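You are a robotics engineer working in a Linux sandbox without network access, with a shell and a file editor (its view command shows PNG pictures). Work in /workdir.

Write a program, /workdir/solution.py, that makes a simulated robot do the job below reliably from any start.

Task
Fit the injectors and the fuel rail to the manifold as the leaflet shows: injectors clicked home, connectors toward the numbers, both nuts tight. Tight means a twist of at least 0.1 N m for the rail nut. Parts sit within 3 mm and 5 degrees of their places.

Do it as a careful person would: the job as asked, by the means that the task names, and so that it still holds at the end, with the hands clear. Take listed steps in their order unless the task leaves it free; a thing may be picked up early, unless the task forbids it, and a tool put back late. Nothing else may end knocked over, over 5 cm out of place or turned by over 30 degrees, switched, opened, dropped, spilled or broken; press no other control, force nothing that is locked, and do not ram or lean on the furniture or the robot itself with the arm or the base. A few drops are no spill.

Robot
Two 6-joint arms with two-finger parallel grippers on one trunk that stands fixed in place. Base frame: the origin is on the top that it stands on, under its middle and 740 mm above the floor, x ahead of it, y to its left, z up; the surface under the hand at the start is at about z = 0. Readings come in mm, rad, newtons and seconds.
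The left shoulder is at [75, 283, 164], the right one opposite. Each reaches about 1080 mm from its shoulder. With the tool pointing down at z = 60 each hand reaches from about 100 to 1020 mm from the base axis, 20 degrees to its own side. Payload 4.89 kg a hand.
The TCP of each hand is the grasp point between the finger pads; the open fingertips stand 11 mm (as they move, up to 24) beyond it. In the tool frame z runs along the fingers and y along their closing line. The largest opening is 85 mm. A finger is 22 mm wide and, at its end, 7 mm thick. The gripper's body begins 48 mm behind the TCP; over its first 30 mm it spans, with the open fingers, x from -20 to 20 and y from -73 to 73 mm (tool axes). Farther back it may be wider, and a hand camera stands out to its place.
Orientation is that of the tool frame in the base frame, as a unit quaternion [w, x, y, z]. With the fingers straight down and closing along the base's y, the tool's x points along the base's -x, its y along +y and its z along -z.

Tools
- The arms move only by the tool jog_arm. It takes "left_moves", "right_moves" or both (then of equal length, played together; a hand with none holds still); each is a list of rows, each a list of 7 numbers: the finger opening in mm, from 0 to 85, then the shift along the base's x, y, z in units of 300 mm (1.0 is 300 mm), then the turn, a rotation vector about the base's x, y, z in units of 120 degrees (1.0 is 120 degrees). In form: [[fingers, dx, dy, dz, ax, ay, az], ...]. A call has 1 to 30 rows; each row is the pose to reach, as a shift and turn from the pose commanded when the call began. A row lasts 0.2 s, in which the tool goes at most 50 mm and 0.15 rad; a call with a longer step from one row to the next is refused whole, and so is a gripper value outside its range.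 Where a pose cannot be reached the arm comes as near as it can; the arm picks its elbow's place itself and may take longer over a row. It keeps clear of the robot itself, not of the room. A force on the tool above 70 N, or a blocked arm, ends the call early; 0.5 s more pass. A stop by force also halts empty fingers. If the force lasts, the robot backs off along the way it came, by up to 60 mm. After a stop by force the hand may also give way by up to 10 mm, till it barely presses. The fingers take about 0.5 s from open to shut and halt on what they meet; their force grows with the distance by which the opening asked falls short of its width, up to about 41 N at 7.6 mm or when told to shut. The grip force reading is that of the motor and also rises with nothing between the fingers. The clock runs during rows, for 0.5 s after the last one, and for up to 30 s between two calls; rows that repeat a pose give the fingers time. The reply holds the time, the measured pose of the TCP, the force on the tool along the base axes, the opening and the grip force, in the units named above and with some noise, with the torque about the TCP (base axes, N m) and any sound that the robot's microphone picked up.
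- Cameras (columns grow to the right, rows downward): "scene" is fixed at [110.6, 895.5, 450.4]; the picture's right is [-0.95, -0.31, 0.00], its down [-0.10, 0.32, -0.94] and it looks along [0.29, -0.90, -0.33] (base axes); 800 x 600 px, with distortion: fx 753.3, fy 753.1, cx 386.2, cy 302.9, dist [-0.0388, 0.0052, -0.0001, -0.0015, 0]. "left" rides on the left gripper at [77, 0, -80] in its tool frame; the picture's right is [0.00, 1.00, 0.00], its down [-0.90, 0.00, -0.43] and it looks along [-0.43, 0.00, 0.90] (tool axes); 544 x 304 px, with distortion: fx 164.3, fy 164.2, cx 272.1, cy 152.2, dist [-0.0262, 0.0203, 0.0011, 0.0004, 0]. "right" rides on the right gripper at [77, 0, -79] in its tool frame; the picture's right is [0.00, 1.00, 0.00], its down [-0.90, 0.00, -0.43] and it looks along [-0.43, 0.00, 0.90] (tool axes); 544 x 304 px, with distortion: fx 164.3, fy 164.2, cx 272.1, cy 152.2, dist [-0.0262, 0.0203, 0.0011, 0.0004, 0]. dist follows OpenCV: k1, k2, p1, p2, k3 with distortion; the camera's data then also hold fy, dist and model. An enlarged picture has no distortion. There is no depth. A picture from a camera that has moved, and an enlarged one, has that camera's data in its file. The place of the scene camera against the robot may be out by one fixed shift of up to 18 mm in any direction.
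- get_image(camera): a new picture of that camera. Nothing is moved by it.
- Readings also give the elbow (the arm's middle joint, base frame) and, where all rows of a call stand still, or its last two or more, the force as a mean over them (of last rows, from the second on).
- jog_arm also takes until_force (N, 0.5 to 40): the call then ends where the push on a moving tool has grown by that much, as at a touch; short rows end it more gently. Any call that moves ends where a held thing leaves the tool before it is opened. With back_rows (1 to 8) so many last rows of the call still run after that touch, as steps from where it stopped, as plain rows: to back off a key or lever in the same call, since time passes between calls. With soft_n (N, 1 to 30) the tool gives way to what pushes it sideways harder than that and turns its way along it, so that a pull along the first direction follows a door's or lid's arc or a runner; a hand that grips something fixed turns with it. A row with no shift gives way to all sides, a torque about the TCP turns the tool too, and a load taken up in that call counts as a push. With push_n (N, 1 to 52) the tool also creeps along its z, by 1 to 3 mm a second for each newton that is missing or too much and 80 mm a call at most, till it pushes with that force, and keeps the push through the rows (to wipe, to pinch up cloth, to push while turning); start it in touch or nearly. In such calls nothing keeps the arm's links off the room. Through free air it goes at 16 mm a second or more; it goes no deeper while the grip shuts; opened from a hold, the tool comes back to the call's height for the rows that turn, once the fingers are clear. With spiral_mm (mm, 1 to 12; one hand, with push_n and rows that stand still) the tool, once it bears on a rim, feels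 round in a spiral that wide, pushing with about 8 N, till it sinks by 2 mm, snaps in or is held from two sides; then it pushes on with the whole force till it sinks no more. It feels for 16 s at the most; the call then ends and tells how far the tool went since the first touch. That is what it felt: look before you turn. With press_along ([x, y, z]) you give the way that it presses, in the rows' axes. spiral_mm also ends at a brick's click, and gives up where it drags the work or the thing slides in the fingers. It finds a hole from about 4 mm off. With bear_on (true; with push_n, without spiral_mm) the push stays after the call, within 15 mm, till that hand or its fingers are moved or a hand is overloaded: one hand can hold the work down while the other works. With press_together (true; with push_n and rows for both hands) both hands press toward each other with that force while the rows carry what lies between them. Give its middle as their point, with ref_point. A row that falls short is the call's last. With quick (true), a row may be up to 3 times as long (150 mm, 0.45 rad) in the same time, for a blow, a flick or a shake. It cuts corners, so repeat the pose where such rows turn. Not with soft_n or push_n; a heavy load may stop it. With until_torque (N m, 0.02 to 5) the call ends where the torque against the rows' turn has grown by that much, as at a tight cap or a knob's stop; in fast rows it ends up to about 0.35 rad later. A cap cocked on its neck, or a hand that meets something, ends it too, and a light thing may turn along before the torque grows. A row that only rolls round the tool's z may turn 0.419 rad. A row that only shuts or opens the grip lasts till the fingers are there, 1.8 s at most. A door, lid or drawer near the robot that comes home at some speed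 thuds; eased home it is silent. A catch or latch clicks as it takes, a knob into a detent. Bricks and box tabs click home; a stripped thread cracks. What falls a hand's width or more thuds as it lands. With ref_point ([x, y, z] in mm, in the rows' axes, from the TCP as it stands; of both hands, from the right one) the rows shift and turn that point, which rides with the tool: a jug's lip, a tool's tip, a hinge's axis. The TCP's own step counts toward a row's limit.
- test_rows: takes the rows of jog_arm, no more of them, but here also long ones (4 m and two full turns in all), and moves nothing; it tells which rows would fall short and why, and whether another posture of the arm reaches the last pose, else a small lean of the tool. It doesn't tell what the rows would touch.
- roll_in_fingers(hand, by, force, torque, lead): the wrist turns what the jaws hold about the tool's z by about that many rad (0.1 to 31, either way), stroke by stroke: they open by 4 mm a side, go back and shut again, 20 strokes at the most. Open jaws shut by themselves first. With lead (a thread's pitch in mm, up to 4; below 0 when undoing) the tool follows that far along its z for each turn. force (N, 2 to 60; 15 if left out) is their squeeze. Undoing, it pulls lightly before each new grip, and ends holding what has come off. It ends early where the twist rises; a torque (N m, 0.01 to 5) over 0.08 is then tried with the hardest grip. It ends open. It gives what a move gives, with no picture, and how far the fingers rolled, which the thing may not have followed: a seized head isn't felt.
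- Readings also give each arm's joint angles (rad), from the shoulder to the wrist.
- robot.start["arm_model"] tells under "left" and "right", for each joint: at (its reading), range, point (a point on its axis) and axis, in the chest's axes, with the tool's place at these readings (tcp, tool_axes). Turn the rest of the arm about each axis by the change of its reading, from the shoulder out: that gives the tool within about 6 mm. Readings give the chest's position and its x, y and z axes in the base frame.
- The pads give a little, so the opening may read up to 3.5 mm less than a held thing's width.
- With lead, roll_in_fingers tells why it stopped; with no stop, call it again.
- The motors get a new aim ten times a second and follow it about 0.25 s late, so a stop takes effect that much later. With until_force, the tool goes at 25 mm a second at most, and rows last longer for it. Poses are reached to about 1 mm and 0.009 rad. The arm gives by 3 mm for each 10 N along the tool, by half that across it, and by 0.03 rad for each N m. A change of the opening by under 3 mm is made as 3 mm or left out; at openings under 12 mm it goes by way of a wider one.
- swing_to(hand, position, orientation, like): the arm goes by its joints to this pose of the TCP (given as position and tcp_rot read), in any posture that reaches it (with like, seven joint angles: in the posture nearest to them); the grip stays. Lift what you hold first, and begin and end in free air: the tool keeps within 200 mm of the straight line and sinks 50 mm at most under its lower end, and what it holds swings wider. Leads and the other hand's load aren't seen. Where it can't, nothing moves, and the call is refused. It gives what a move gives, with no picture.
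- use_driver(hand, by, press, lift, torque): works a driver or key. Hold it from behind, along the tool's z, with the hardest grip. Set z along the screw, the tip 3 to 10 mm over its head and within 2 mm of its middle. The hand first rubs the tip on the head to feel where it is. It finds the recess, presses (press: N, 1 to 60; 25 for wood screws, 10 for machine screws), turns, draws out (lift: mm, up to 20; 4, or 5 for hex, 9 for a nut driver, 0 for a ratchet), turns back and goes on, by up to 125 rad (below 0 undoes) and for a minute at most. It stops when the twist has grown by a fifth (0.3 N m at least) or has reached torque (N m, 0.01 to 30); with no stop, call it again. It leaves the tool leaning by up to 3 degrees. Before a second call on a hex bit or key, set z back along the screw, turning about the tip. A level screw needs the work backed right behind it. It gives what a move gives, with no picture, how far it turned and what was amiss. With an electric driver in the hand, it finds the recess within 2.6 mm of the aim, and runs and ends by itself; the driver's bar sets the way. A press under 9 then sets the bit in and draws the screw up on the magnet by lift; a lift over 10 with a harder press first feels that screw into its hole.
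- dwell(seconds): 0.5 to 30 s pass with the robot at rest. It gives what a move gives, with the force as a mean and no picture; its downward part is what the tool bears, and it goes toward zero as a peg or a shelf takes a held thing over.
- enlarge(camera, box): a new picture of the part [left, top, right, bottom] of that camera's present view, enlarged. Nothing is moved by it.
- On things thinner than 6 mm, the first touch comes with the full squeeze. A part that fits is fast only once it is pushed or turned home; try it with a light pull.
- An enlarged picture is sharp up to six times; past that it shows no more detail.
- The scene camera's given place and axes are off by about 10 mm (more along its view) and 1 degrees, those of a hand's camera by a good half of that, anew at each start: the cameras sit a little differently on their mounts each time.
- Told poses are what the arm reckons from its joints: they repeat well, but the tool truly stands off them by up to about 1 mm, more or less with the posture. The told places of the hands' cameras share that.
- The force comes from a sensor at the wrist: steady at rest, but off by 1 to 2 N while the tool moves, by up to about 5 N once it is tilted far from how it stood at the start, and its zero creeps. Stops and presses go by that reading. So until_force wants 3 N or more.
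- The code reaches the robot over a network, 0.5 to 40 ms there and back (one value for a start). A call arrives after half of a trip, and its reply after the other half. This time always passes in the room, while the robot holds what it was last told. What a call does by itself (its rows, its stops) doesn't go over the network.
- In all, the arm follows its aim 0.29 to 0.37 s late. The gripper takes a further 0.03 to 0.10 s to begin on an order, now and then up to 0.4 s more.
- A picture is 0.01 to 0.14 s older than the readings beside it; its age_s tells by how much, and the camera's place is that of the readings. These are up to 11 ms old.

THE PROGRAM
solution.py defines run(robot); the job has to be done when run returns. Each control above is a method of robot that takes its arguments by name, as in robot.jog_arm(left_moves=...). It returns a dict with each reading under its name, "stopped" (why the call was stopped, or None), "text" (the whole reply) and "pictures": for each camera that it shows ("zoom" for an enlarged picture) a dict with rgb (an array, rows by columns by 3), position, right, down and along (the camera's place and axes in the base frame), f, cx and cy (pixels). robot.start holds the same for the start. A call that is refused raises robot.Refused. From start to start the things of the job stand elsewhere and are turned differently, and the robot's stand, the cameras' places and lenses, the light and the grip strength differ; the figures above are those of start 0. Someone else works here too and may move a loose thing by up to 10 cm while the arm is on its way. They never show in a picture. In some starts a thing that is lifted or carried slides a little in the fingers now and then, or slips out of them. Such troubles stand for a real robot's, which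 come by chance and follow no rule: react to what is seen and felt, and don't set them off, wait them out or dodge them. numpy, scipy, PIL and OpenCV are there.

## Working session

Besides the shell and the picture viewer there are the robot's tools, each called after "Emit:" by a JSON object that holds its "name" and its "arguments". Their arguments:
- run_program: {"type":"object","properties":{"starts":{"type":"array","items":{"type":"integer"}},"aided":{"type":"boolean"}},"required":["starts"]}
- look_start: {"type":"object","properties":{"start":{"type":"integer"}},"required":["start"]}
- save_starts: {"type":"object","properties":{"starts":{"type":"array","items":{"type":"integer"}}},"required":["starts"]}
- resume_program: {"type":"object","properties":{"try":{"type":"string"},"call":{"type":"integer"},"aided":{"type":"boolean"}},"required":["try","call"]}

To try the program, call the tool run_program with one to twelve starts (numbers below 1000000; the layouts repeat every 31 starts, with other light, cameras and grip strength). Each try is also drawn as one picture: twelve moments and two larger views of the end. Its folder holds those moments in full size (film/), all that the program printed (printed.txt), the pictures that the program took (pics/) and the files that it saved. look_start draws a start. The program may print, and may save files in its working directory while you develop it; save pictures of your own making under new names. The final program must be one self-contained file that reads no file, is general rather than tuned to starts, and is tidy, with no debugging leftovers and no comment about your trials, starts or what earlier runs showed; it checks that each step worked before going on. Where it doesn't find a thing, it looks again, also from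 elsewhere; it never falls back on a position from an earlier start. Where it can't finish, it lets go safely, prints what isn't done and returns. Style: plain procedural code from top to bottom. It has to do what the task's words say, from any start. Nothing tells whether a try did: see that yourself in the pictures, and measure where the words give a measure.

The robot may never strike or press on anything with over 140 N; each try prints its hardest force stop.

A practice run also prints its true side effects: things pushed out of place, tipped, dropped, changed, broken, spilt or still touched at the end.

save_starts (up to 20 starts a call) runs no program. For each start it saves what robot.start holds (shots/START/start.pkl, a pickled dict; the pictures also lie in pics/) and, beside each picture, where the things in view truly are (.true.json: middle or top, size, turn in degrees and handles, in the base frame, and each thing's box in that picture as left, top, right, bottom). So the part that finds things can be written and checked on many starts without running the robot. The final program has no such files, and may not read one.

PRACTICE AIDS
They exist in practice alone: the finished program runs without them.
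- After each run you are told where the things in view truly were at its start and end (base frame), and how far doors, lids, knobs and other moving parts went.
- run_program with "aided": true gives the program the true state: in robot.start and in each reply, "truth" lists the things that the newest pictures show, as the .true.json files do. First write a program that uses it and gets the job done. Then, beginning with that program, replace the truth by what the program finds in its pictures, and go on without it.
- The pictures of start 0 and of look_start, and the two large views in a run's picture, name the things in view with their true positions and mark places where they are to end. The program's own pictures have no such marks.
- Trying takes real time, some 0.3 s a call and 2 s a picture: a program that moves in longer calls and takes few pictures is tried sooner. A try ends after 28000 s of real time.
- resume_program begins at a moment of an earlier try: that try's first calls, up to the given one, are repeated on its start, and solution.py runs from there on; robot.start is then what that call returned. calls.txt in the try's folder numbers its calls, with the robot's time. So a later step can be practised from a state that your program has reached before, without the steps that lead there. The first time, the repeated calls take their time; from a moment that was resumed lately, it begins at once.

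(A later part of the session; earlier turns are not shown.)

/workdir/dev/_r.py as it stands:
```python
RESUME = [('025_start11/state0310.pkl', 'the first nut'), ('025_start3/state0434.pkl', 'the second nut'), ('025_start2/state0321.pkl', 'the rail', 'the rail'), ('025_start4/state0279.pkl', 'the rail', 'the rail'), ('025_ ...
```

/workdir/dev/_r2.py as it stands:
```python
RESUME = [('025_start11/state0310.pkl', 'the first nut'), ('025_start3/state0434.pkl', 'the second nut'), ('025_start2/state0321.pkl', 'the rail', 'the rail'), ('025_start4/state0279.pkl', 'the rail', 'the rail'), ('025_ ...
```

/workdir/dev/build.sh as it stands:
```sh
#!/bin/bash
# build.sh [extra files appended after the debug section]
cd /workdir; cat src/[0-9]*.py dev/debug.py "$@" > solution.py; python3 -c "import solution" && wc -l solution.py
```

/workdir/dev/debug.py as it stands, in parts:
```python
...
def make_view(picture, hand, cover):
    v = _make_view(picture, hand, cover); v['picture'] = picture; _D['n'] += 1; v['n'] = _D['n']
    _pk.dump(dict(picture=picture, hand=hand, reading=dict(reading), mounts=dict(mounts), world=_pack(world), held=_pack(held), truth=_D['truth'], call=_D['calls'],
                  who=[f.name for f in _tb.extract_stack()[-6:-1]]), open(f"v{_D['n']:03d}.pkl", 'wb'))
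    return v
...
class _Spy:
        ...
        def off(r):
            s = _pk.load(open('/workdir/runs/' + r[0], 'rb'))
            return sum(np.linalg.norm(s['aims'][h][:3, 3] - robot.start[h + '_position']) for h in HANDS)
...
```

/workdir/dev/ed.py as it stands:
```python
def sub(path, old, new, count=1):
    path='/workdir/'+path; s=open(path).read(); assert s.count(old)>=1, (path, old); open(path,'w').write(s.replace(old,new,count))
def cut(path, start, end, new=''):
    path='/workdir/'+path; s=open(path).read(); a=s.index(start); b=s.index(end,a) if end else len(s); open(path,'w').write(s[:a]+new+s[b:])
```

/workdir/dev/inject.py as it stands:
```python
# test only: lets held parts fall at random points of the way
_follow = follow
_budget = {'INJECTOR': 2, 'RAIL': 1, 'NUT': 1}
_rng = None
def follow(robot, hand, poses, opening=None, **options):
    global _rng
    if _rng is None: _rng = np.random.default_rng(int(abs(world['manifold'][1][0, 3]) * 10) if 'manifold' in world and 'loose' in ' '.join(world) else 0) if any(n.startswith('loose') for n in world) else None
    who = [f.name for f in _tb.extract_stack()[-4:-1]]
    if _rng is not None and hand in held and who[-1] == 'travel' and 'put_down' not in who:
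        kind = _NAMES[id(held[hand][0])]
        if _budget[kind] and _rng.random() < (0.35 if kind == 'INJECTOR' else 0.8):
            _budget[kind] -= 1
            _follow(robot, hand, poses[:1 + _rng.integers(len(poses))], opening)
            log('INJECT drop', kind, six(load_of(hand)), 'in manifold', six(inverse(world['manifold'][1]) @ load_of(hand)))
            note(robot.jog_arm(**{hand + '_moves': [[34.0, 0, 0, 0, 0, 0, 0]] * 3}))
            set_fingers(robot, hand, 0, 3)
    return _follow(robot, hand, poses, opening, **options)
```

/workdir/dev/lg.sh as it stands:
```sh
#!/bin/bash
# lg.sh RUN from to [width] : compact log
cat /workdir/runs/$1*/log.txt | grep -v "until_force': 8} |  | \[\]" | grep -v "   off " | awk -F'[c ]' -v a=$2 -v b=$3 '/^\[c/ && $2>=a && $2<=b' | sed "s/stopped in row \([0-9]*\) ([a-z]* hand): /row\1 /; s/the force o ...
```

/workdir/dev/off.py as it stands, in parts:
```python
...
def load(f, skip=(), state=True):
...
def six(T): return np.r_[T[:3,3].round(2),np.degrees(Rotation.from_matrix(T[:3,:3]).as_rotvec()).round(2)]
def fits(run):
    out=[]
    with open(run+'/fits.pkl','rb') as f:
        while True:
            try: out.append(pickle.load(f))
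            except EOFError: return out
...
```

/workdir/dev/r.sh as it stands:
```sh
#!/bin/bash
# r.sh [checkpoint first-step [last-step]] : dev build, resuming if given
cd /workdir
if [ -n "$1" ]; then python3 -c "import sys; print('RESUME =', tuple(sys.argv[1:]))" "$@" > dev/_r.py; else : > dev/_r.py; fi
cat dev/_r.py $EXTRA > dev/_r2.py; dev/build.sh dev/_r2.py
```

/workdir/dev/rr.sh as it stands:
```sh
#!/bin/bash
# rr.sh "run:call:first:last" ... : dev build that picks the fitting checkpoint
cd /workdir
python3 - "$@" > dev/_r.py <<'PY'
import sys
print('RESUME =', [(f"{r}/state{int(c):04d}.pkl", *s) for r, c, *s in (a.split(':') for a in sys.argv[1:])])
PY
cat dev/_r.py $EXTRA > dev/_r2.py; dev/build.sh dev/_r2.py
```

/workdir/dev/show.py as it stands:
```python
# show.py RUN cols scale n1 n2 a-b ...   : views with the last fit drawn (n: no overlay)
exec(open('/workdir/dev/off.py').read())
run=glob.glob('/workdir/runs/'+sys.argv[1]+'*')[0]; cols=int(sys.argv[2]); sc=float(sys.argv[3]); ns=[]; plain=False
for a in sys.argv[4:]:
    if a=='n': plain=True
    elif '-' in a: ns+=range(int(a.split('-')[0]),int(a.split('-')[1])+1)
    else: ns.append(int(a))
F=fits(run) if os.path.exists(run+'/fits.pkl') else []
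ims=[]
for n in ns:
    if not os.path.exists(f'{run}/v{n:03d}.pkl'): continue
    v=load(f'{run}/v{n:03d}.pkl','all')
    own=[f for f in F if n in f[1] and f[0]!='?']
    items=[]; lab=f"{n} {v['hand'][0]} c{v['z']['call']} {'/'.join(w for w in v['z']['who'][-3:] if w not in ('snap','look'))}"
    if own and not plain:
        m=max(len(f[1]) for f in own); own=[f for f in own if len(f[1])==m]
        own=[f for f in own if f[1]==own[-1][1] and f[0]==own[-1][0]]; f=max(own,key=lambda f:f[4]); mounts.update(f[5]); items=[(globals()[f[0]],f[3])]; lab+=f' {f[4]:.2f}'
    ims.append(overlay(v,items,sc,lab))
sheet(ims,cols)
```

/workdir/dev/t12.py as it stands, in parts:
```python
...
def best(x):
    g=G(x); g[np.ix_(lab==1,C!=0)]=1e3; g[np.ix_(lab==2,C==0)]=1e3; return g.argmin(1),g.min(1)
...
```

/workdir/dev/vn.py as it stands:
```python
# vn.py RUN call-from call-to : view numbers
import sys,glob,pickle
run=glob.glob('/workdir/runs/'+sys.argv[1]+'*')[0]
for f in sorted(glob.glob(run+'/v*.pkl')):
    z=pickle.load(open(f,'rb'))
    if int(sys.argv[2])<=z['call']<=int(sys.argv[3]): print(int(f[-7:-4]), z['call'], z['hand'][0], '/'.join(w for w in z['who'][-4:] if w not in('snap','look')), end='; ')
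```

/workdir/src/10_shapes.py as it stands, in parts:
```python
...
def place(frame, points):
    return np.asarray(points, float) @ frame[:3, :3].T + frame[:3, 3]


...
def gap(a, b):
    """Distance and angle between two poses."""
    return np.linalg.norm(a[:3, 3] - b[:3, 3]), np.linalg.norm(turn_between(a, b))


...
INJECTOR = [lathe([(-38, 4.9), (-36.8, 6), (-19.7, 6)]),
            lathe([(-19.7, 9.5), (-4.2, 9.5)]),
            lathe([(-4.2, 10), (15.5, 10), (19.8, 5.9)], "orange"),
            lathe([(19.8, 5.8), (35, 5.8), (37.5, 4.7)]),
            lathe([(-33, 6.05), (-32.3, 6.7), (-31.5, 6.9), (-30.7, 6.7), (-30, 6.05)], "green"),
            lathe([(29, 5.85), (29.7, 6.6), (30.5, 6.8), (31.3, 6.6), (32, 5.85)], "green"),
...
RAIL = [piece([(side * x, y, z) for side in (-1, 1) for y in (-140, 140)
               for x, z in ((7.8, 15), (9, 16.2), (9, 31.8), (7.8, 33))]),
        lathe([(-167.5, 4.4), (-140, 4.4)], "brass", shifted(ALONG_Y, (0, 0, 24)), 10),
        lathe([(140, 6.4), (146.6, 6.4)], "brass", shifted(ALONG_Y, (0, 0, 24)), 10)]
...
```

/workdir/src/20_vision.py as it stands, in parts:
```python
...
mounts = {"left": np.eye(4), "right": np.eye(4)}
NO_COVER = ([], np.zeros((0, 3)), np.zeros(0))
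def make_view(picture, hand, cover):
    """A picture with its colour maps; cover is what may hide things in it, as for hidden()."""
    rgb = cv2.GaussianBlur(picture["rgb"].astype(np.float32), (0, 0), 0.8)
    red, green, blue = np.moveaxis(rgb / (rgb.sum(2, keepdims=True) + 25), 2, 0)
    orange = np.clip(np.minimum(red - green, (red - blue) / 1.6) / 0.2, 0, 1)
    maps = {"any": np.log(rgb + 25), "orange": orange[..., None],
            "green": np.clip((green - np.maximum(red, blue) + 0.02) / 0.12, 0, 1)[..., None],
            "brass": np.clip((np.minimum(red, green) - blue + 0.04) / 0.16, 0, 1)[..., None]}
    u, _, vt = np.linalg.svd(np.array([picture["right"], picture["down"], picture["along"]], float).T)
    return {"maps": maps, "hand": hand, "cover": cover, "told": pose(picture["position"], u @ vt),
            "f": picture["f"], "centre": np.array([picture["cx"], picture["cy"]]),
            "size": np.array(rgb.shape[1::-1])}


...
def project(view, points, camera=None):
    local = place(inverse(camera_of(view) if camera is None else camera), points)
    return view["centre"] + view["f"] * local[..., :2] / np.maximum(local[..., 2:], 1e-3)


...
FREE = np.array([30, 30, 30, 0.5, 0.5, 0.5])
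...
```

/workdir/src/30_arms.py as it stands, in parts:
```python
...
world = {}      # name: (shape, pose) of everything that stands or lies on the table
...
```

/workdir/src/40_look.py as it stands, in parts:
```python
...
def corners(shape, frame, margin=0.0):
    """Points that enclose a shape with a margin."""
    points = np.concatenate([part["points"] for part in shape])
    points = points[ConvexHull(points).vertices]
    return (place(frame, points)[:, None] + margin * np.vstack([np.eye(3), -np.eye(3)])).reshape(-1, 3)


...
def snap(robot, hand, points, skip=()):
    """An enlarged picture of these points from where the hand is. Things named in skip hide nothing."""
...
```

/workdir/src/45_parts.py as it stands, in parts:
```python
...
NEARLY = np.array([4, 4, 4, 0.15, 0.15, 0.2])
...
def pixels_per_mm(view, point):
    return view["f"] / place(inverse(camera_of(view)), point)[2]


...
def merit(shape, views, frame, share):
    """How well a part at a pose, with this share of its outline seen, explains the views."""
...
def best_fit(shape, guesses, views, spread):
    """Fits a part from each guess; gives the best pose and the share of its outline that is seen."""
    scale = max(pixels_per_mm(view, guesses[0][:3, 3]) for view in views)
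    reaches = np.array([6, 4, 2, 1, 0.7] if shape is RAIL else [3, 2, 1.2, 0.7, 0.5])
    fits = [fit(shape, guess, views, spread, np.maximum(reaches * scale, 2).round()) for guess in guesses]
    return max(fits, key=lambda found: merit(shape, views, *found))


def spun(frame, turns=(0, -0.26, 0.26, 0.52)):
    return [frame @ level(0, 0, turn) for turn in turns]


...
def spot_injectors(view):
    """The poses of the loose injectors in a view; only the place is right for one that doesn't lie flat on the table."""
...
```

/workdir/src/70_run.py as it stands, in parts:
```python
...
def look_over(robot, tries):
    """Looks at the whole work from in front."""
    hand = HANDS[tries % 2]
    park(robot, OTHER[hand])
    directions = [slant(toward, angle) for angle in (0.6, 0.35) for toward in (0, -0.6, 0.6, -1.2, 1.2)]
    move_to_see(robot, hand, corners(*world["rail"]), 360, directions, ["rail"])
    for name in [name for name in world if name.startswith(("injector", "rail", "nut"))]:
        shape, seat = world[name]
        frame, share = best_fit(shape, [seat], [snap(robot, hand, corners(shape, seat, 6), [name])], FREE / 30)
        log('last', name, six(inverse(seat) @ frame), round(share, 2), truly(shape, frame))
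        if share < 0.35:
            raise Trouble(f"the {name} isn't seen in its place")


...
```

View /workdir/pics/a.png

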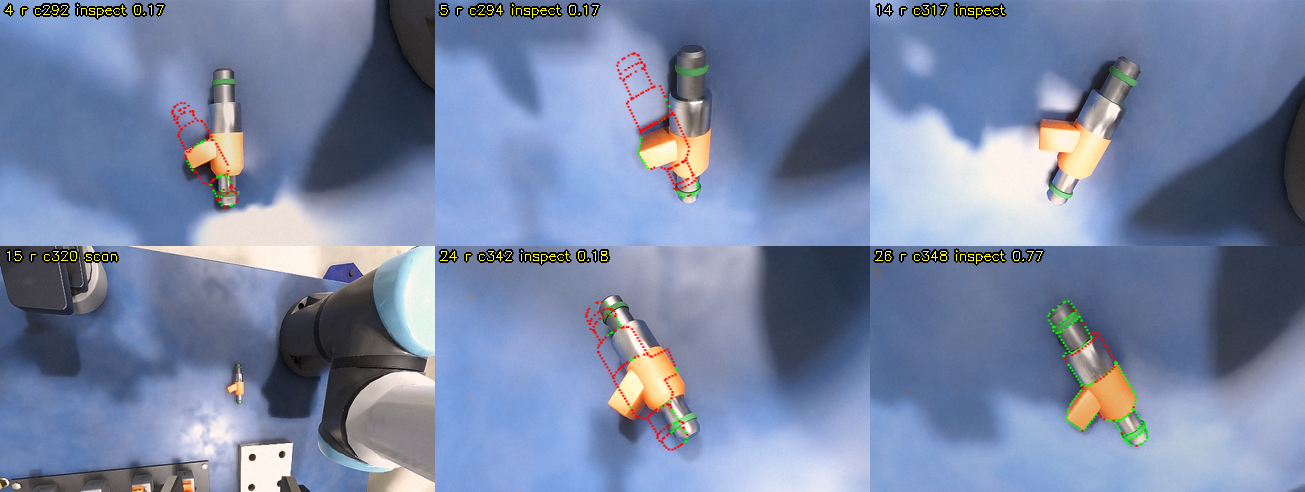

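```bash
cd /workdir && cat > dev/t25.py <<'EOF'
# gathers pixel colours of injectors' orange parts and of nuts from close-ups
exec(open('/workdir/dev/off.py').read())
out=[]
for run in sorted(glob.glob('runs/02[3-9]*')+glob.glob('runs/03*')):
    if not os.path.exists(run+'/fits.pkl'): continue
    F=fits(run); best={}
    for f in F:
        if f[0] in('INJECTOR','NUT') and f[4]>0.7:
            for n in f[1]:
                if n not in best or f[4]>best[n][4]: best[n]=f
    for n,f in best.items():
        z=pickle.load(open(f'{run}/v{n:03d}.pkl','rb'))
        if 'inspect' not in z['who'] and 'pick' not in z['who'][-3:]: continue
        mounts.update(f[5]); v=make_view(z['picture'],z['hand'],NO_COVER); m=np.zeros(v['size'][::-1],np.uint8)
        for part in globals()[f[0]]:
            if part['cue']=='orange' or f[0]=='NUT': cv2.fillConvexPoly(m,cv2.convexHull(project(v,place(f[3],part['points'])).round().astype(np.int32)),1)
        m=cv2.erode(m,np.ones((5,5)))>0
        rgb=cv2.GaussianBlur(z['picture']['rgb'].astype(np.float32),(0,0),0.8)
        if m.sum()>100: out.append((run[5:],n,f[0],rgb[m][::max(1,m.sum()//400)],m.sum()/pixels_per_mm(v,f[3][:3,3])**2))
pickle.dump(out,open('dev/cols.pkl','wb')); print(len(out))
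EOF
time python3 dev/t25.py; cat > dev/t26.py <<'EOF'
import pickle,numpy as np
np.set_printoptions(suppress=True,precision=2,linewidth=200)
D=pickle.load(open('/workdir/dev/cols.pkl','rb'))
for n,box in ((4,(265,195,300,215)),(14,(255,170,280,200)),(24,(265,155,290,185))):
    p=pickle.load(open(f'/workdir/runs/034_start12/v{n:03d}.pkl','rb'))['picture']['rgb'].astype(np.float32); m=(p[...,0]-p[...,2]>60)
    D.append(('034',n,'INJECTOR',p[m],300))
def old(rgb):
    r,g,b=np.moveaxis(rgb/(rgb.sum(-1,keepdims=True)+25),-1,0); return np.clip(np.minimum(r-g,(r-b)/1.6)/0.2,0,1)
def new(rgb):
    R,G,B=np.moveaxis(rgb,-1,0); tot=rgb.sum(-1)+25
    pale=np.clip((R-200)/50,0,1)
    return np.clip(np.minimum(R-G,(R-B)/1.6)/tot/(0.2-0.09*pale),0,1)
def new2(rgb):
    R,G,B=np.moveaxis(rgb,-1,0); tot=np.minimum(rgb.sum(-1)+25, 400)
    return np.clip(np.minimum(R-G,(R-B)/1.6)/tot/0.2,0,1)
for f in (old,new,new2):
    I=sorted((np.mean(f(d[3])>0.6),d[0],d[1],np.median(d[3],0)) for d in D if d[2]=='INJECTOR')
    N=sorted(((np.mean(f(d[3])>0.6)*d[4],d[0],d[1],np.median(d[3],0)) for d in D if d[2]=='NUT'),key=lambda x:-x[0])
    print(f.__name__,len(I),len(N)); print(' inj',*[f"{a:.2f} {b}:{c} {e.round()}" for a,b,c,e in I[:7]],sep='\n   ');print(' nut',*[f"{a:.0f} {b}:{c} {e.round()}" for a,b,c,e in N[:4]],sep='\n   ')
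EOF
python3 dev/t26.py
```

```text
500
old 374 129
 inj
   0.17 034_start12:28 [249. 219. 167.]
   0.19 034_start12:3 [254. 213. 144.]
   0.22 034:4 [237. 192. 135.]
   0.23 034:14 [254. 222. 163.]
   0.23 023_start10:27 [254. 201. 123.]
   0.28 034:24 [255. 211. 142.]
   0.28 025_start12:58 [254. 208. 118.]
 nut
   28 023_start15:95 [149. 128.  69.]
   25 023_start17:90 [187. 164. 100.]
   17 023_start7:76 [184. 165.  99.]
   11 023_start12:91 [161. 135.  78.]
new 374 129
 inj
   0.24 034_start12:28 [249. 219. 167.]
   0.34 034:14 [254. 222. 163.]
   0.43 023_start10:27 [254. 201. 123.]
   0.44 034:4 [237. 192. 135.]
   0.47 025_start11:38 [175. 125.  96.]
   0.48 034_start12:3 [254. 213. 144.]
   0.50 034:24 [255. 211. 142.]
 nut
   28 023_start15:95 [149. 128.  69.]
   25 023_start17:90 [187. 164. 100.]
   17 023_start7:76 [184. 165.  99.]
   11 023_start12:91 [161. 135.  78.]
new2 374 129
 inj
   0.22 034_start12:28 [249. 219. 167.]
   0.30 034:14 [254. 222. 163.]
   0.33 023_start10:27 [254. 201. 123.]
   0.40 034_start12:3 [254. 213. 144.]
   0.42 025_start11:38 [175. 125.  96.]
   0.43 034:4 [237. 192. 135.]
   0.43 034:24 [255. 211. 142.]
 nut
   28 023_start15:95 [149. 128.  69.]
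   25 023_start17:90 [187. 164. 100.]
   17 023_start7:76 [184. 165.  99.]
   11 023_start12:91 [161. 135.  78.]
real	0m6.147s
user	0m3.981s
sys	0m0.898s
```

```bash
cd /workdir && cat >> dev/t26.py <<'EOF'
def new3(rgb):
    R,G,B=np.moveaxis(rgb,-1,0)
    return np.maximum(old(rgb), np.clip((R-215)/30,0,1)*np.clip(np.minimum((R-B-45)/40,(R-G-10)/20),0,1))
for f in (new3,):
    I=sorted((np.mean(f(d[3])>0.6),d[0],d[1],np.median(d[3],0)) for d in D if d[2]=='INJECTOR')
    N=sorted(((np.mean(f(d[3])>0.6)*d[4],d[0],d[1],np.median(d[3],0)) for d in D if d[2]=='NUT'),key=lambda x:-x[0])
    print(f.__name__,len(I),len(N)); print(' inj',*[f"{a:.2f} {b}:{c} {e.round()}" for a,b,c,e in I[:7]],sep='\n   ');print(' nut',*[f"{a:.0f} {b}:{c} {e.round()}" for a,b,c,e in N[:6]],sep='\n   ')
EOF
python3 dev/t26.py | tail -16; cat dev/t17.py
```

```text
new3 374 129
 inj
   0.41 034_start12:28 [249. 219. 167.]
   0.51 025_start16:47 [120.  70.  57.]
   0.56 025_start16:95 [150.  81.  56.]
   0.57 025_start11:38 [175. 125.  96.]
   0.59 025_start16:109 [149.  81.  52.]
   0.60 023_start10:27 [254. 201. 123.]
   0.60 023_start11:38 [172. 123.  93.]
 nut
   35 023_start7:76 [184. 165.  99.]
   32 023_start12:91 [161. 135.  78.]
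   30 023_start11:89 [130. 121.  79.]
   28 023_start12:92 [127. 111.  68.]
   28 023_start15:95 [149. 128.  69.]
   27 023_start7:85 [170. 149.  91.]
# register on the first survey of the runs
exec(open('/workdir/dev/off.py').read())
for run in [r for a in sys.argv[1:] for r in sorted(glob.glob('runs/'+a+'*'))]:
    fs=[f for f in sorted(glob.glob(run+'/v*.pkl')) if 'survey' in pickle.load(open(f,'rb'))['who']][:8]
    if not fs: continue
    vs=[load(f,'loose') for f in fs]
    T={tuple(t['centre']):t['name'] for v in vs for t in v['z']['truth'] or []}
    register(vs); out=[]
    for n in loose():
        k=n.split()[1]; c=middle_of(world[n][1])
        d=min([np.linalg.norm(c[:2]-np.array(p[:2])) for p,nm in T.items() if k in nm and 'leaflet' not in nm] or [99])
        out.append(f"{k[0]}{d:.0f}" if d<25 else f"FALSE {k}{c[:2].round()}")
    print(run,' '.join(out))
```

```bash
cd /workdir && (python3 dev/t17.py 023 025 > /tmp/before.txt &) ; sleep 5; python3 - <<'EOF'
import sys; sys.path.insert(0,'dev')
from ed import *
sub('src/20_vision.py', '''    orange = np.clip(np.minimum(red - green, (red - blue) / 1.6) / 0.2, 0, 1)
''','''    # Overexposed orange is a pale yellow.
    pale = np.clip((rgb[..., 0] - 215) / 30, 0, 1) * np.clip(((rgb[..., :1] - rgb[..., 1:] - (10, 45)) / (20, 40)).min(2), 0, 1)
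    orange = np.clip(np.minimum(red - green, (red - blue) / 1.6) / 0.2, pale, 1).astype(np.float32)
''')
EOF
time python3 dev/t17.py 023 025 > /tmp/after.txt; sleep 8; paste -d'\n' /tmp/before.txt /tmp/after.txt
```

```text
runs/023_start10 r22 i6 i12 i11 i12 n2 n1
runs/023_start10 r22 i10 i9 i10 i10 n2 n1
runs/023_start11 r22 i8 i10 i9 i12 n4 n1
runs/023_start11 r22 i8 i10 i9 i12 n4 n1
runs/023_start12 r22 i10 i11 i9 i10 n2 n1
runs/023_start12 r22 i10 i11 i9 i10 n2 n1
runs/023_start13 r22 i9 i11 i11 FALSE injector[793. 507.] i9 n0 n1
runs/023_start13 r22 i9 i11 i7 i8 FALSE injector[793. 507.] n0 n1
runs/023_start14 r24 i9 i9 i10 i9 n3 n5
runs/023_start14 r24 i9 i9 i10 i9 n3 n5
runs/023_start15 r22 i9 i12 i10 i9 n1 n1 FALSE nut[702. 716.]
runs/023_start15 r22 i9 i12 i10 i9 n1 n1 FALSE nut[702. 716.]
runs/023_start16 r24 i10 i9 i11 i12 n0 n1
runs/023_start16 r24 i10 i9 i11 i11 n0 n1
runs/023_start17 r22 i12 i10 i11 i10 n2 n3
runs/023_start17 r22 i12 i10 i11 i10 n2 n3
runs/023_start18 r22 i10 i10 i10 i11 n2 n1
runs/023_start18 r22 i10 i10 i10 i12 n2 n1
runs/023_start6 r22 i9 i11 i12 i9 n2 n1
runs/023_start6 r22 i9 i11 i12 i9 n2 n1
runs/023_start7 r23 i12 i10 i11 i10 n0 n1
runs/023_start7 r23 i12 i10 i11 i10 n0 n1
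runs/023_start9 r21 i10 i10 i11 i9 n0 n1
runs/023_start9 r21 i10 i11 i10 i9 n0 n1
runs/025_start1 r21 i9 i11 i9 i9 n0 n1
runs/025_start1 r21 i10 i10 i9 i10 n0 n1
runs/025_start11 r22 i10 i12 i10 i9 n1 n0
runs/025_start11 r22 i12 i10 i10 i8 n1 n0
runs/025_start12 r22 i9 i11 i9 i10 n2 n2
runs/025_start12 r22 i10 i11 i9 i10 n2 n2
runs/025_start16 r23 i10 i9 i11 i13 n2 n1
runs/025_start16 r23 i10 i9 i11 i12 n2 n1
runs/025_start18 r23 i11 i10 i10 i11 n2 n2
runs/025_start18 r23 i11 i10 i10 i10 n2 n2
runs/025_start2 r21 i11 i9 i12 i10 n1 n2
runs/025_start2 r21 i11 i9 i12 i10 n1 n2
runs/025_start3 r22 i8 i7 i10 i11 n0 n1
runs/025_start3 r22 i8 i9 i11 i11 n0 n1
runs/025_start4 FALSE rail[ 415. -223.] i9 i11 i9 i11 n1 n1
runs/025_start4 FALSE rail[ 415. -223.] i10 i8 i9 i11 n1 n1
real	2m46.228s
user	2m44.101s
sys	0m0.780s
```

```bash
cd /workdir && python3 - <<'EOF'
import sys; sys.path.insert(0,'dev')
from ed import *
sub('src/70_run.py', '''        frame, share = best_fit(shape, [seat], [snap(robot, hand, corners(shape, seat, 6), [name])], FREE / 30)
''','''        view = snap(robot, hand, corners(shape, seat, 6), [name])
        frame, share = best_fit(shape, spun(seat, (0, np.pi) if shape is RAIL else (0,)), [view], FREE / 30)
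''')
sub('src/70_run.py', "        if share < 0.35:", "        if share < 0.35 or gap(frame, seat)[1] > 0.09:")
EOF
cat > dev/t27.py <<'EOF'
exec(open('/workdir/dev/off.py').read())
for n in (4,5,14,24,26,27):
    f=f'runs/034_start12/v{n:03d}.pkl'; v=load(f,'loose'); S=spot_injectors(v)
    print(n,[(six(T).round(0), round(best_fit(INJECTOR,[T],[v],NEARLY)[1],2)) for T in S])
for run in ('031_start3','030_start11','026_start1'):
  for f in sorted(glob.glob(f'runs/{run}/v*.pkl'))[-7:]:
    z=pickle.load(open(f,'rb')); v=load(f,['rail']); seat=world['rail'][1]
    if pixels_per_mm(v,seat[:3,3])<2:
        print(run,[ (round(s,2),round(merit(RAIL,[v],T,s),2)) for T,s in (best_fit(RAIL,[g],[v],FREE/30) for g in spun(seat,(0,np.pi)))])
EOF
python3 dev/t27.py
```

```text
4 [(array([153., 256.,  10., -69.,  70., -65.]), 0.65)]
5 [(array([153., 259.,  10., -65.,  70., -62.]), 0.81)]
14 [(array([153., 258.,  10., -67.,  68., -65.]), 0.83)]
24 [(array([153., 258.,  10., -66.,  70., -62.]), 0.86)]
26 [(array([153., 258.,   9., -67.,  68., -64.]), 0.75)]
27 [(array([153., 258.,  10., -68.,  67., -66.]), 0.82)]
031_start3 [(0.6, np.float64(0.33)), (0.85, np.float64(0.77))]
030_start11 [(0.75, np.float64(0.54)), (0.54, np.float64(0.3))]
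026_start1 [(0.83, np.float64(0.65)), (0.65, np.float64(0.46))]
```

```bash
cd /workdir && cat > dev/x8.py <<'EOF'
_push = push
def push(robot, hand, force, **o):
    return _push(robot, hand, 4 if o.get('soft_n') == 3 else force, **o)
EOF
EXTRA=dev/x8.py dev/rr.sh "025_start4:50:the first injector:the second injector"
```

```text
2001 solution.py
```

Emit:
{"name": "resume_program", "arguments": {"try": "025_start4", "call": 50, "aided": true}}

```text
start 4: the program ran to its end; ended at 262 s after 88 calls; force stops 0; side effects: none; picture: runs/035_start4/film.png
truly, at the start (base frame, mm): fuel rail middle [437.0, -241.0, 17.0], turned -102.0 degrees; orange injector middle [455.0, 196.0, 10.0], turned 3.0 degrees; orange injector middle [276.0, 416.0, 9.0], turned -1.0 degrees; orange injector middle [230.0, 119.0, 9.0], turned -3.0 degrees; rail nut middle [307.0, -250.0, 7.0], turned -100.0 degrees; rail nut middle [218.0, 2.0, 7.0], turned 123.0 degrees; fuel rail leaflet middle [630.0, 27.0, 133.0], turned -93.0 degrees
truly, at the end (base frame, mm): fuel rail middle [437.0, -241.0, 17.0], turned -102.0 degrees; orange injector middle [84.0, 298.0, 9.0], turned 64.0 degrees; orange injector middle [328.0, 68.0, 72.0], turned -91.0 degrees; orange injector middle [276.0, 416.0, 9.0], turned -1.0 degrees; orange injector middle [328.0, 144.0, 72.0], turned -90.0 degrees; rail nut middle [307.0, -250.0, 7.0], turned -100.0 degrees; rail nut middle [218.0, 2.0, 7.0], turned 123.0 degrees
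Done.
```

```bash
cd /workdir && dev/lg.sh 035_start4 50 500 220 | grep -E "push_n|FORCE|pressed|seated|TROUBLE|snap" | cut -c1-190; echo; grep -hE "push_n.*snap" runs/02[1-5]*/log.txt | grep -oE "push_n': [0-9]+" | sort | uniq -c
```

```text
[c79 t157] jog_arm left {'until_force': 6} | row11 FORCE | [] [335.7, 144.2, 96.3] F [0.0, 0.3, 0.8] M [-0.05, -0.02, 0.03] op 19.6 40.3
[c82 t160] jog_arm left {'push_n': 4, , 'soft_n': 3} | | [] [336.0, 144.1, 96.3] F [-0.8, 0.5, 5.3] M [0.01, 0.04, 0.02] op 19.6 40.8
[c83 t162] jog_arm left {'push_n': 4, , 'soft_n': 3} | | [] [336.1, 144.0, 96.3] F [-0.7, 0.6, 3.3] M [-0.02, 0.04, 0.03] op 19.6 40.8
[c84 t164] jog_arm left {'push_n': 4, , 'soft_n': 3} | | [] [336.1, 144.0, 96.3] F [-0.9, 0.6, 3.0] M [0.0, 0.0, 0.03] op 19.6 41.2
[c84 t166] pressed False [-0.58 0.93 1.81 1.16 0.09 -1.15]
[c89 t170] jog_arm left {'until_force': 6} | row7 FORCE | [] [335.9, 144.1, 135.4] F [-0.1, 1.0, 0.7] M [-0.1, -0.01, 0.01] op 0.0 31.7
[c90 t172] jog_arm left {'push_n': 35, } | | ['heard: snap'] [336.3, 143.7, 134.1] F [-4.8, 4.3, 34.2] M [0.13, 0.17, 0.01] op 0.0 31.5
[c93 t174] seated [-0.12 -0.25 -0.62 -0.16 -0. 0.3 ] 0.83 T-me [-1. -0.5 0.6] yaw -90.0 tilt 0/0
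[c122 t234] jog_arm left {'until_force': 6} | row11 FORCE | [] [335.4, 68.1, 97.2] F [0.5, 0.0, 1.0] M [0.01, 0.02, 0.01] op 19.6 40.2
[c125 t237] jog_arm left {'push_n': 4, , 'soft_n': 3} | | [] [335.6, 67.9, 97.1] F [-0.1, 0.5, 5.6] M [0.03, 0.06, 0.01] op 19.6 40.7
[c126 t240] jog_arm left {'push_n': 4, , 'soft_n': 3} | | [] [335.3, 68.3, 97.1] F [-0.2, 0.2, 5.7] M [0.07, 0.05, 0.02] op 19.6 40.7
[c127 t241] jog_arm left {'push_n': 4, , 'soft_n': 3} | | [] [335.5, 68.1, 97.1] F [0.2, 0.1, 3.6] M [0.01, 0.02, 0.02] op 19.6 40.5
[c127 t243] pressed False [ 0.28 0.27 1.58 0.06 0.26 -0.3 ]
[c132 t248] jog_arm left {'until_force': 6} | row7 FORCE | [] [336.5, 68.0, 135.2] F [0.0, 0.1, 0.8] M [0.0, -0.04, 0.0] op 0.0 31.3
[c133 t250] jog_arm left {'push_n': 35, } | | ['heard: snap'] [336.4, 68.1, 134.0] F [-4.4, 6.5, 36.4] M [0.18, 0.21, 0.0] op 0.0 30.7
[c136 t253] seated [-0.2 -0.03 -0.13 -0.33 0.06 -0.4 ] 0.86 T-me [-1.2 -0.4 0.1] yaw -91.0 tilt 0/0

     16 push_n': 18
     54 push_n': 28
     45 push_n': 38
```

```bash
cd /workdir && rm -f runs/02[1-2]_*/v*.pkl; df -h /workdir | tail -1; EXTRA=dev/inject.py dev/r.sh
```

```text
/dev/vda        252G  4.4G   77G   6% /
2014 solution.py
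```

Emit:
{"name": "run_program", "arguments": {"starts": [5,6,7,8,9,10,13,14], "aided": true}}

```text
start 5: the program ran to its end; ended at 1000 s after 398 calls; force stops 0; side effects: none; picture: runs/036_start5/film.png
truly, at the start (base frame, mm): fuel rail middle [247.0, -213.0, 17.0], turned 106.0 degrees; orange injector middle [300.0, 34.0, 14.0], turned 179.0 degrees; orange injector middle [225.0, 96.0, 9.0], turned 41.0 degrees; orange injector middle [203.0, 198.0, 9.0], turned -152.0 degrees; rail nut middle [528.0, -41.0, 7.0], turned 170.0 degrees; rail nut middle [241.0, -13.0, 7.0], turned 31.0 degrees; fuel rail leaflet middle [553.0, 208.0, 133.0], turned -91.0 degrees
truly, at the end (base frame, mm): fuel rail middle [247.0, -213.0, 17.0], turned 106.0 degrees; orange injector middle [357.0, 35.0, 17.0], turned -67.0 degrees; orange injector middle [328.0, 68.0, 72.0], turned -90.0 degrees; rail nut middle [528.0, -41.0, 7.0], turned 170.0 degrees; rail nut middle [241.0, -13.0, 7.0], turned 31.0 degrees
the first injector: the part has slipped out of the right hand
the first injector: the part has slipped out of the left hand
the first injector: the loose injector 10 isn't gripped
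the first injector: the injector can't be passed on as it is held
the fourth injector: there is no room to grip the loose injector 12
the fourth injector: there is no room to grip the loose injector 12
the fourth injector: there is no room to grip the loose injector 12
the fourth injector: there is no room to grip the loose injector 19
the fourth injector: there is no room to grip the loose injector 19
the fourth injector: there is no room to grip the loose injector 19
the fourth injector: there is no room to grip the loose injector 19
the fourth injector: there is no room to grip the loose injector 21
the fourth injector: there is no room to grip the loose injector 21
the fourth injector: there is no room to grip the loose injector 21
the fourth injector: there is no room to grip the loose injector 21
the fourth injector: there is no room to grip the loose injector 22
the fourth injector: there is no room to grip the loose injector 22
the fourth injector: there is no room to grip the loose injector 22
Not done: the fourth injector, the rail, the first nut, the second nut, trying the first nut again, the last look

start 6: the program ran to its end; ended at 855 s after 376 calls; force stops 0; side effects: none; picture: runs/036_start6/film.png
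truly, at the start (base frame, mm): fuel rail middle [374.0, -423.0, 17.0], turned -83.0 degrees; orange injector middle [57.0, 274.0, 9.0], turned 126.0 degrees; orange injector middle [388.0, -125.0, 9.0], turned -48.0 degrees; orange injector middle [243.0, 298.0, 9.0], turned -103.0 degrees; orange injector middle [286.0, 364.0, 9.0], turned 26.0 degrees; rail nut middle [166.0, -376.0, 7.0], turned -107.0 degrees; rail nut middle [204.0, -334.0, 7.0], turned -168.0 degrees
truly, at the end (base frame, mm): fuel rail middle [374.0, -423.0, 17.0], turned -83.0 degrees; orange injector middle [446.0, -105.0, 16.0], turned 180.0 degrees; orange injector middle [228.0, -184.0, 72.0], turned -90.0 degrees; orange injector middle [228.0, -32.0, 72.0], turned -90.0 degrees; rail nut middle [166.0, -376.0, 7.0], turned -107.0 degrees; rail nut middle [204.0, -334.0, 7.0], turned -168.0 degrees
the first injector: the part has slipped out of the right hand
the first injector: there is no room to grip the loose injector 7
the first injector: the injector can't be passed on as it is held
the first injector: the part has slipped out of the right hand
the fourth injector: there is no room to grip the loose injector 12
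the fourth injector: there is no room to grip the loose injector 12
the fourth injector: there is no room to grip the loose injector 12
the fourth injector: the loose injector 19 isn't where it was
the fourth injector: there is no room to grip the loose injector 18
the fourth injector: there is no room to grip the loose injector 18
the fourth injector: there is no room to grip the loose injector 18
the fourth injector: the loose injector 21 isn't where it was
the fourth injector: there is no room to grip the loose injector 20
the fourth injector: there is no room to grip the loose injector 20
the fourth injector: there is no room to grip the loose injector 20
the fourth injector: there is no room to grip the loose injector 22
the fourth injector: there is no room to grip the loose injector 22
the fourth injector: there is no room to grip the loose injector 22
Not done: the fourth injector, the rail, the first nut, the second nut, trying the first nut again, the last look

start 7: the program ran to its end; ended at 1494 s after 569 calls; force stops 0; side effects: none; picture: runs/036_start7/film.png
truly, at the start (base frame, mm): fuel rail middle [239.0, -259.0, 17.0], turned -153.0 degrees; orange injector middle [200.0, 288.0, 9.0], turned 85.0 degrees; orange injector middle [359.0, 294.0, 17.0], turned 70.0 degrees; orange injector middle [259.0, 322.0, 9.0], turned 139.0 degrees; orange injector middle [212.0, 365.0, 9.0], turned 48.0 degrees; rail nut middle [473.0, 84.0, 7.0], turned -108.0 degrees; rail nut middle [224.0, 80.0, 7.0], turned 41.0 degrees; fuel rail leaflet middle [634.0, 112.0, 133.0], turned -80.0 degrees
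truly, at the end (base frame, mm): fuel rail middle [354.0, 119.0, 113.0], turned -90.0 degrees; orange injector middle [328.0, 244.0, 72.0], turned -91.0 degrees; orange injector middle [328.0, 168.0, 72.0], turned -90.0 degrees; orange injector middle [328.0, 16.0, 72.0], turned -91.0 degrees; orange injector middle [328.0, 92.0, 72.0], turned -90.0 degrees; rail nut middle [371.0, 206.0, 137.0], turned -51.0 degrees; rail nut middle [371.0, 54.0, 137.0], turned 71.0 degrees; fuel rail leaflet middle [634.0, 112.0, 133.0], turned -80.0 degrees
the first injector: the part has slipped out of the right hand
the first injector: the part has slipped out of the left hand
the first injector: the part has moved
the third injector: the injector can't be passed on as it is held
the rail: the part has slipped out of the right hand
the rail: the rail had to be laid down to be gripped anew
the rail: the rail had to be laid down to be gripped anew
the first nut: the loose nut 5 isn't where it was
the first nut: the part has slipped out of the left hand
the first nut: the nut had to be laid down to be gripped anew
Done.

start 8: the program ran to its end; ended at 1322 s after 550 calls; force stops 0; side effects: none; picture: runs/036_start8/film.png
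truly, at the start (base frame, mm): fuel rail middle [382.0, -344.0, 17.0], turned -164.0 degrees; orange injector middle [215.0, 100.0, 9.0], turned -95.0 degrees; orange injector middle [199.0, -21.0, 9.0], turned 69.0 degrees; orange injector middle [417.0, 207.0, 13.0], turned 87.0 degrees; orange injector middle [458.0, 258.0, 9.0], turned -27.0 degrees; rail nut middle [487.0, -199.0, 7.0], turned 67.0 degrees; rail nut middle [240.0, -155.0, 7.0], turned -96.0 degrees; fuel rail leaflet middle [669.0, -18.0, 133.0], turned -90.0 degrees
truly, at the end (base frame, mm): fuel rail middle [354.0, 18.0, 113.0], turned -90.0 degrees; orange injector middle [328.0, 68.0, 72.0], turned -90.0 degrees; orange injector middle [328.0, 144.0, 72.0], turned -90.0 degrees; orange injector middle [328.0, -84.0, 72.0], turned -90.0 degrees; orange injector middle [328.0, -8.0, 72.0], turned -90.0 degrees; rail nut middle [556.0, 11.0, 8.0], turned 25.0 degrees; rail nut middle [371.0, 106.0, 137.0], turned -49.0 degrees
the first injector: the part has slipped out of the right hand
the first injector: the injector can't be passed on as it is held
the first injector: the part has slipped out of the right hand
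the second nut: the part has slipped out of the right hand
the second nut: the part has slipped out of the right hand
the second nut: there is no room to grip the loose nut 24
the second nut: the loose nut 26 isn't where it was
the second nut: there is no room to grip the loose nut 25
the second nut: there is no room to grip the loose nut 25
the second nut: there is no room to grip the loose nut 25
the second nut: the loose nut 28 isn't where it was
the second nut: there is no room to grip the loose nut 27
the second nut: there is no room to grip the loose nut 27
the second nut: there is no room to grip the loose nut 27
the second nut: there is no room to grip the loose nut 29
the second nut: there is no room to grip the loose nut 29
the second nut: there is no room to grip the loose nut 29
Not done: the second nut, trying the first nut again, the last look

start 9: the program ran to its end; ended at 1376 s after 498 calls; force stops 0; side effects: none; picture: runs/036_start9/film.png
truly, at the start (base frame, mm): fuel rail middle [256.0, -248.0, 17.0], turned 47.0 degrees; orange injector middle [241.0, 457.0, 9.0], turned -102.0 degrees; orange injector middle [244.0, -15.0, 12.0], turned 164.0 degrees; orange injector middle [432.0, 168.0, 9.0], turned 136.0 degrees; orange injector middle [475.0, 317.0, 9.0], turned 90.0 degrees; rail nut middle [202.0, 70.0, 7.0], turned 97.0 degrees; rail nut middle [455.0, -91.0, 7.0], turned -154.0 degrees; fuel rail leaflet middle [602.0, 30.0, 133.0], turned -94.0 degrees
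truly, at the end (base frame, mm): fuel rail middle [304.0, 19.0, 113.0], turned -90.0 degrees; orange injector middle [278.0, -84.0, 72.0], turned -90.0 degrees; orange injector middle [278.0, 144.0, 72.0], turned -90.0 degrees; orange injector middle [278.0, -8.0, 72.0], turned -90.0 degrees; orange injector middle [278.0, 68.0, 72.0], turned -89.0 degrees; rail nut middle [321.0, -46.0, 137.0], turned -113.0 degrees; rail nut middle [321.0, 106.0, 137.0], turned -54.0 degrees
the second injector: the part has slipped out of the left hand
the second injector: the part has slipped out of the right hand
the rail: the part has slipped out of the left hand
the rail: the rail had to be laid down to be gripped anew
the rail: the rail had to be laid down to be gripped anew
the first nut: the part has slipped out of the left hand
the second nut: the nut had to be laid down to be gripped anew
Done.

start 10: the program ran to its end; ended at 1027 s after 383 calls; force stops 0; side effects: none; picture: runs/036_start10/film.png
truly, at the start (base frame, mm): fuel rail middle [255.0, -202.0, 17.0], turned 37.0 degrees; orange injector middle [481.0, 251.0, 9.0], turned 151.0 degrees; orange injector middle [291.0, 149.0, 14.0], turned 160.0 degrees; orange injector middle [232.0, 555.0, 9.0], turned 74.0 degrees; orange injector middle [451.0, 423.0, 9.0], turned 138.0 degrees; rail nut middle [133.0, 2.0, 7.0], turned 21.0 degrees; rail nut middle [576.0, -210.0, 7.0], turned -138.0 degrees; fuel rail leaflet middle [657.0, 93.0, 133.0], turned -96.0 degrees
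truly, at the end (base frame, mm): fuel rail middle [354.0, 119.0, 113.0], turned -90.0 degrees; orange injector middle [328.0, 92.0, 72.0], turned -91.0 degrees; orange injector middle [328.0, 16.0, 72.0], turned -90.0 degrees; orange injector middle [328.0, 168.0, 72.0], turned -90.0 degrees; orange injector middle [328.0, 244.0, 72.0], turned -90.0 degrees; rail nut middle [371.0, 206.0, 137.0], turned -171.0 degrees; rail nut middle [371.0, 54.0, 137.0], turned -50.0 degrees
the third injector: the part has slipped out of the left hand
the fourth injector: the part has slipped out of the right hand
the fourth injector: the injector can't be passed on as it is held
the first nut: the part has slipped out of the left hand
Done.

start 13: the program ran to its end; ended at 1688 s after 573 calls; force stops 0; side effects: none; picture: runs/036_start13/film.png
truly, at the start (base frame, mm): fuel rail middle [248.0, -252.0, 17.0], turned -15.0 degrees; orange injector middle [341.0, 577.0, 9.0], turned -78.0 degrees; orange injector middle [471.0, 319.0, 9.0], turned 135.0 degrees; orange injector middle [214.0, 486.0, 9.0], turned -52.0 degrees; orange injector middle [262.0, 191.0, 9.0], turned 20.0 degrees; rail nut middle [210.0, 319.0, 7.0], turned -123.0 degrees; rail nut middle [433.0, -89.0, 7.0], turned 62.0 degrees; fuel rail leaflet middle [647.0, 242.0, 133.0], turned -95.0 degrees
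truly, at the end (base frame, mm): fuel rail middle [355.0, 119.0, 113.0], turned -90.0 degrees; orange injector middle [328.0, 168.0, 72.0], turned -91.0 degrees; orange injector middle [328.0, 16.0, 72.0], turned -91.0 degrees; orange injector middle [328.0, 92.0, 72.0], turned -91.0 degrees; orange injector middle [328.0, 244.0, 72.0], turned -90.0 degrees; rail nut middle [371.0, 206.0, 137.0], turned -52.0 degrees; rail nut middle [371.0, 54.0, 137.0], turned 68.0 degrees
the first injector: the part has slipped out of the left hand
the first injector: the part has moved
the first injector: the part has slipped out of the right hand
the first injector: the injector can't be passed on as it is held
the rail: the part has slipped out of the left hand
the rail: the rail had to be laid down to be gripped anew
the rail: the part has slipped out of the right hand
the rail: the part has moved
the rail: the part has moved
the first nut: the loose nut 27 isn't where it was
the first nut: the loose nut 25 isn't where it was
the second nut: the loose nut 26 isn't where it was
the second nut: the part has slipped out of the right hand
Done.

start 14: the program ran to its end; ended at 1447 s after 510 calls; force stops 0; side effects: none; picture: runs/036_start14/film.png
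truly, at the start (base frame, mm): fuel rail middle [277.0, -293.0, 17.0], turned -4.0 degrees; orange injector middle [455.0, 224.0, 9.0], turned -39.0 degrees; orange injector middle [154.0, 242.0, 9.0], turned 32.0 degrees; orange injector middle [359.0, 193.0, 17.0], turned 121.0 degrees; orange injector middle [211.0, 404.0, 9.0], turned 8.0 degrees; rail nut middle [407.0, -187.0, 7.0], turned 15.0 degrees; rail nut middle [490.0, -32.0, 7.0], turned 80.0 degrees; fuel rail leaflet middle [621.0, 56.0, 133.0], turned -90.0 degrees
truly, at the end (base frame, mm): fuel rail middle [354.0, 19.0, 113.0], turned -90.0 degrees; orange injector middle [328.0, -84.0, 72.0], turned -90.0 degrees; orange injector middle [328.0, -8.0, 72.0], turned -91.0 degrees; orange injector middle [328.0, 144.0, 72.0], turned -92.0 degrees; orange injector middle [328.0, 68.0, 72.0], turned -90.0 degrees; rail nut middle [371.0, -46.0, 137.0], turned 133.0 degrees; rail nut middle [371.0, 106.0, 137.0], turned 130.0 degrees; fuel rail leaflet middle [621.0, 56.0, 133.0], turned -90.0 degrees
the first injector: the injector can't be passed on as it is held
the second injector: the part has slipped out of the right hand
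the second injector: the part has slipped out of the right hand
the second injector: the part has slipped out of the right hand
the second injector: the part has slipped out of the left hand
the third injector: the part has turned in the hand
the third injector: the part has slipped out of the right hand
the first nut: the part has slipped out of the right hand
Done.
```

```bash
cd /workdir && for s in 5 6 8; do echo "== $s"; grep -E "INJECT" runs/036_start$s/log.txt | cut -c1-150; grep -B1 -E "TROUBLE.*(no room)" runs/036_start$s/log.txt | grep confirm | cut -c1-150 | sed -n '1p;2p;$p'; done; python3 dev/vn.py 036_start5 385 399; echo; python3 dev/vn.py 036_start6 366 376; echo; python3 dev/vn.py 036_start8 540 550
```

```text
== 5
[c89 t202 r226] INJECT drop INJECTOR [315.42 -80.1  190.39  58.33  10.79  42.48] in manifold [ -19.76 -110.58  190.39   58.33   10.83   42.55]
[c108 t245 r264] INJECT drop INJECTOR [307.07 -66.84 164.63  76.88  -8.08  38.8 ] in manifold [-28.13 -97.34 164.63  76.89  -8.02  38.87]
[c285 t657 r724] confirm [358.69  28.8   18.67 -56.72 -85.43  86.31] 0.77 0.74 [ 0.01 -0.01  0.    0.   -0.    0.06] T-me [ 1.1 -0.2 -1.6] yaw -67.0 t
[c289 t672 r759] confirm [358.8   28.64  18.83 -56.9  -84.99  86.64] 0.73 0.8 [-0.01  0.02 -0.    0.02  0.   -0.05] T-me [ 0.9 -0.1 -1.8] yaw -67.0 ti
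[c397 t991 r1155] confirm [358.9   28.81  18.44 -56.63 -85.31  86.13] 0.77 0.76 [ 0.   -0.01  0.    0.02  0.   -0.08] T-me [ 0.8 -0.3 -1.4] yaw -67.0 
== 6
[c63 t131 r151] INJECT drop INJECTOR [ 328.9  -122.47  160.78   69.05  -32.59  -78.97] in manifold [ 93.26 -52.05 160.78  69.06 -32.52 -78.89]
[c133 t320 r357] INJECT drop INJECTOR [ 235.81 -184.45  116.49   -0.24    0.11  179.77] in manifold [   0.29 -114.2   116.49   -0.24    0.11  179.88]
[c74 t153 r176] confirm [ 441.77 -104.79    9.78   81.2   -44.98   44.72] 0.91 0.97 [ 0.01 -0.01  0.   -0.05  0.06  1.2 ] T-me [ 0.5 -0.2  0.3] yaw 18
[c257 t554 r593] confirm [ 441.6  -105.71    9.83   81.15  -43.97   43.8 ] 0.83 0.76 [-0.01 -0.02  0.01 -0.01  0.   -0.04] T-me [0.5 0.7 0.3] yaw 180.
[c375 t847 r900] confirm [ 441.39 -104.79   10.1    79.81  -47.21   46.74] 0.85 0.79 [ 0.05  0.13 -0.    0.06 -0.05  3.21] T-me [ 1.2 -0.2 -0.2] yaw 1
== 8
[c73 t150 r148] INJECT drop INJECTOR [239.36  71.27 192.8   29.32   1.57 -65.01] in manifold [-96.88  40.71 192.8   29.33   1.56 -65.04]
[c117 t255 r265] INJECT drop INJECTOR [239.44  -3.82 193.19  29.     9.08 -92.97] in manifold [-96.85 -34.38 193.19  29.01   9.07 -93.  ]
[c386 t897 r924] INJECT drop NUT [415.54 -75.56 178.02   2.81  -6.03  59.92] in manifold [  79.22 -106.22  178.02    2.81   -6.03   59.89]
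[c399 t918 r947] confirm [552.24  17.62   8.58  64.09  71.36 -30.95] 0.77 0.54 [-0.61 -0.62 -0.02 -0.55 -1.05 -1.01] T-me [ 0.5 -0.4 -0.1] yaw 25.0 ti
[c436 t1019 r1029] confirm [552.42  17.67   9.39  63.98  75.46 -31.58] 0.87 0.93 [ 0.2  -0.02 -0.02  0.1   0.03  0.56] T-me [ 0.3 -0.6 -0.5] yaw 25.0 
[c548 t1312 r1280] confirm [552.66  17.37   8.5   65.84  72.12 -29.54] 0.92 0.93 [ 0.21 -0.12  0.07 -0.1  -0.36 -0.69] T-me [ 0.1 -0.2  0.3] yaw 25.0 
130 385 r survey/scan; 131 387 r pick/inspect; 132 389 r pick/inspect; 133 391 r pick/inspect; 134 393 r pick/inspect; 135 395 r pick/inspect; 136 397 r pick/inspect; 
129 369 l pick/inspect; 130 371 l pick/inspect; 131 373 l pick/inspect; 132 375 l pick/inspect; 
171 540 r pick/inspect; 172 542 r pick/inspect; 173 544 r attempt/fit_nut/see_nut; 174 546 r pick/inspect; 175 548 r pick/inspect; 
```

```bash
cd /workdir && python3 dev/show.py 036_start5 3 0.8 n 131 132 134 && cp pics/a.png /tmp/a1.png && python3 dev/show.py 036_start6 3 0.8 n 129 130 132 && cp pics/a.png /tmp/a2.png && python3 dev/show.py 036_start8 3 0.8 n 171 172 175 && python3 -c "
import cv2,numpy as np
cv2.imwrite('/workdir/pics/a.png',np.vstack([cv2.imread(f) for f in ('/tmp/a1.png','/tmp/a2.png','/workdir/pics/a.png')]))"
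```

```text
(no output)
```

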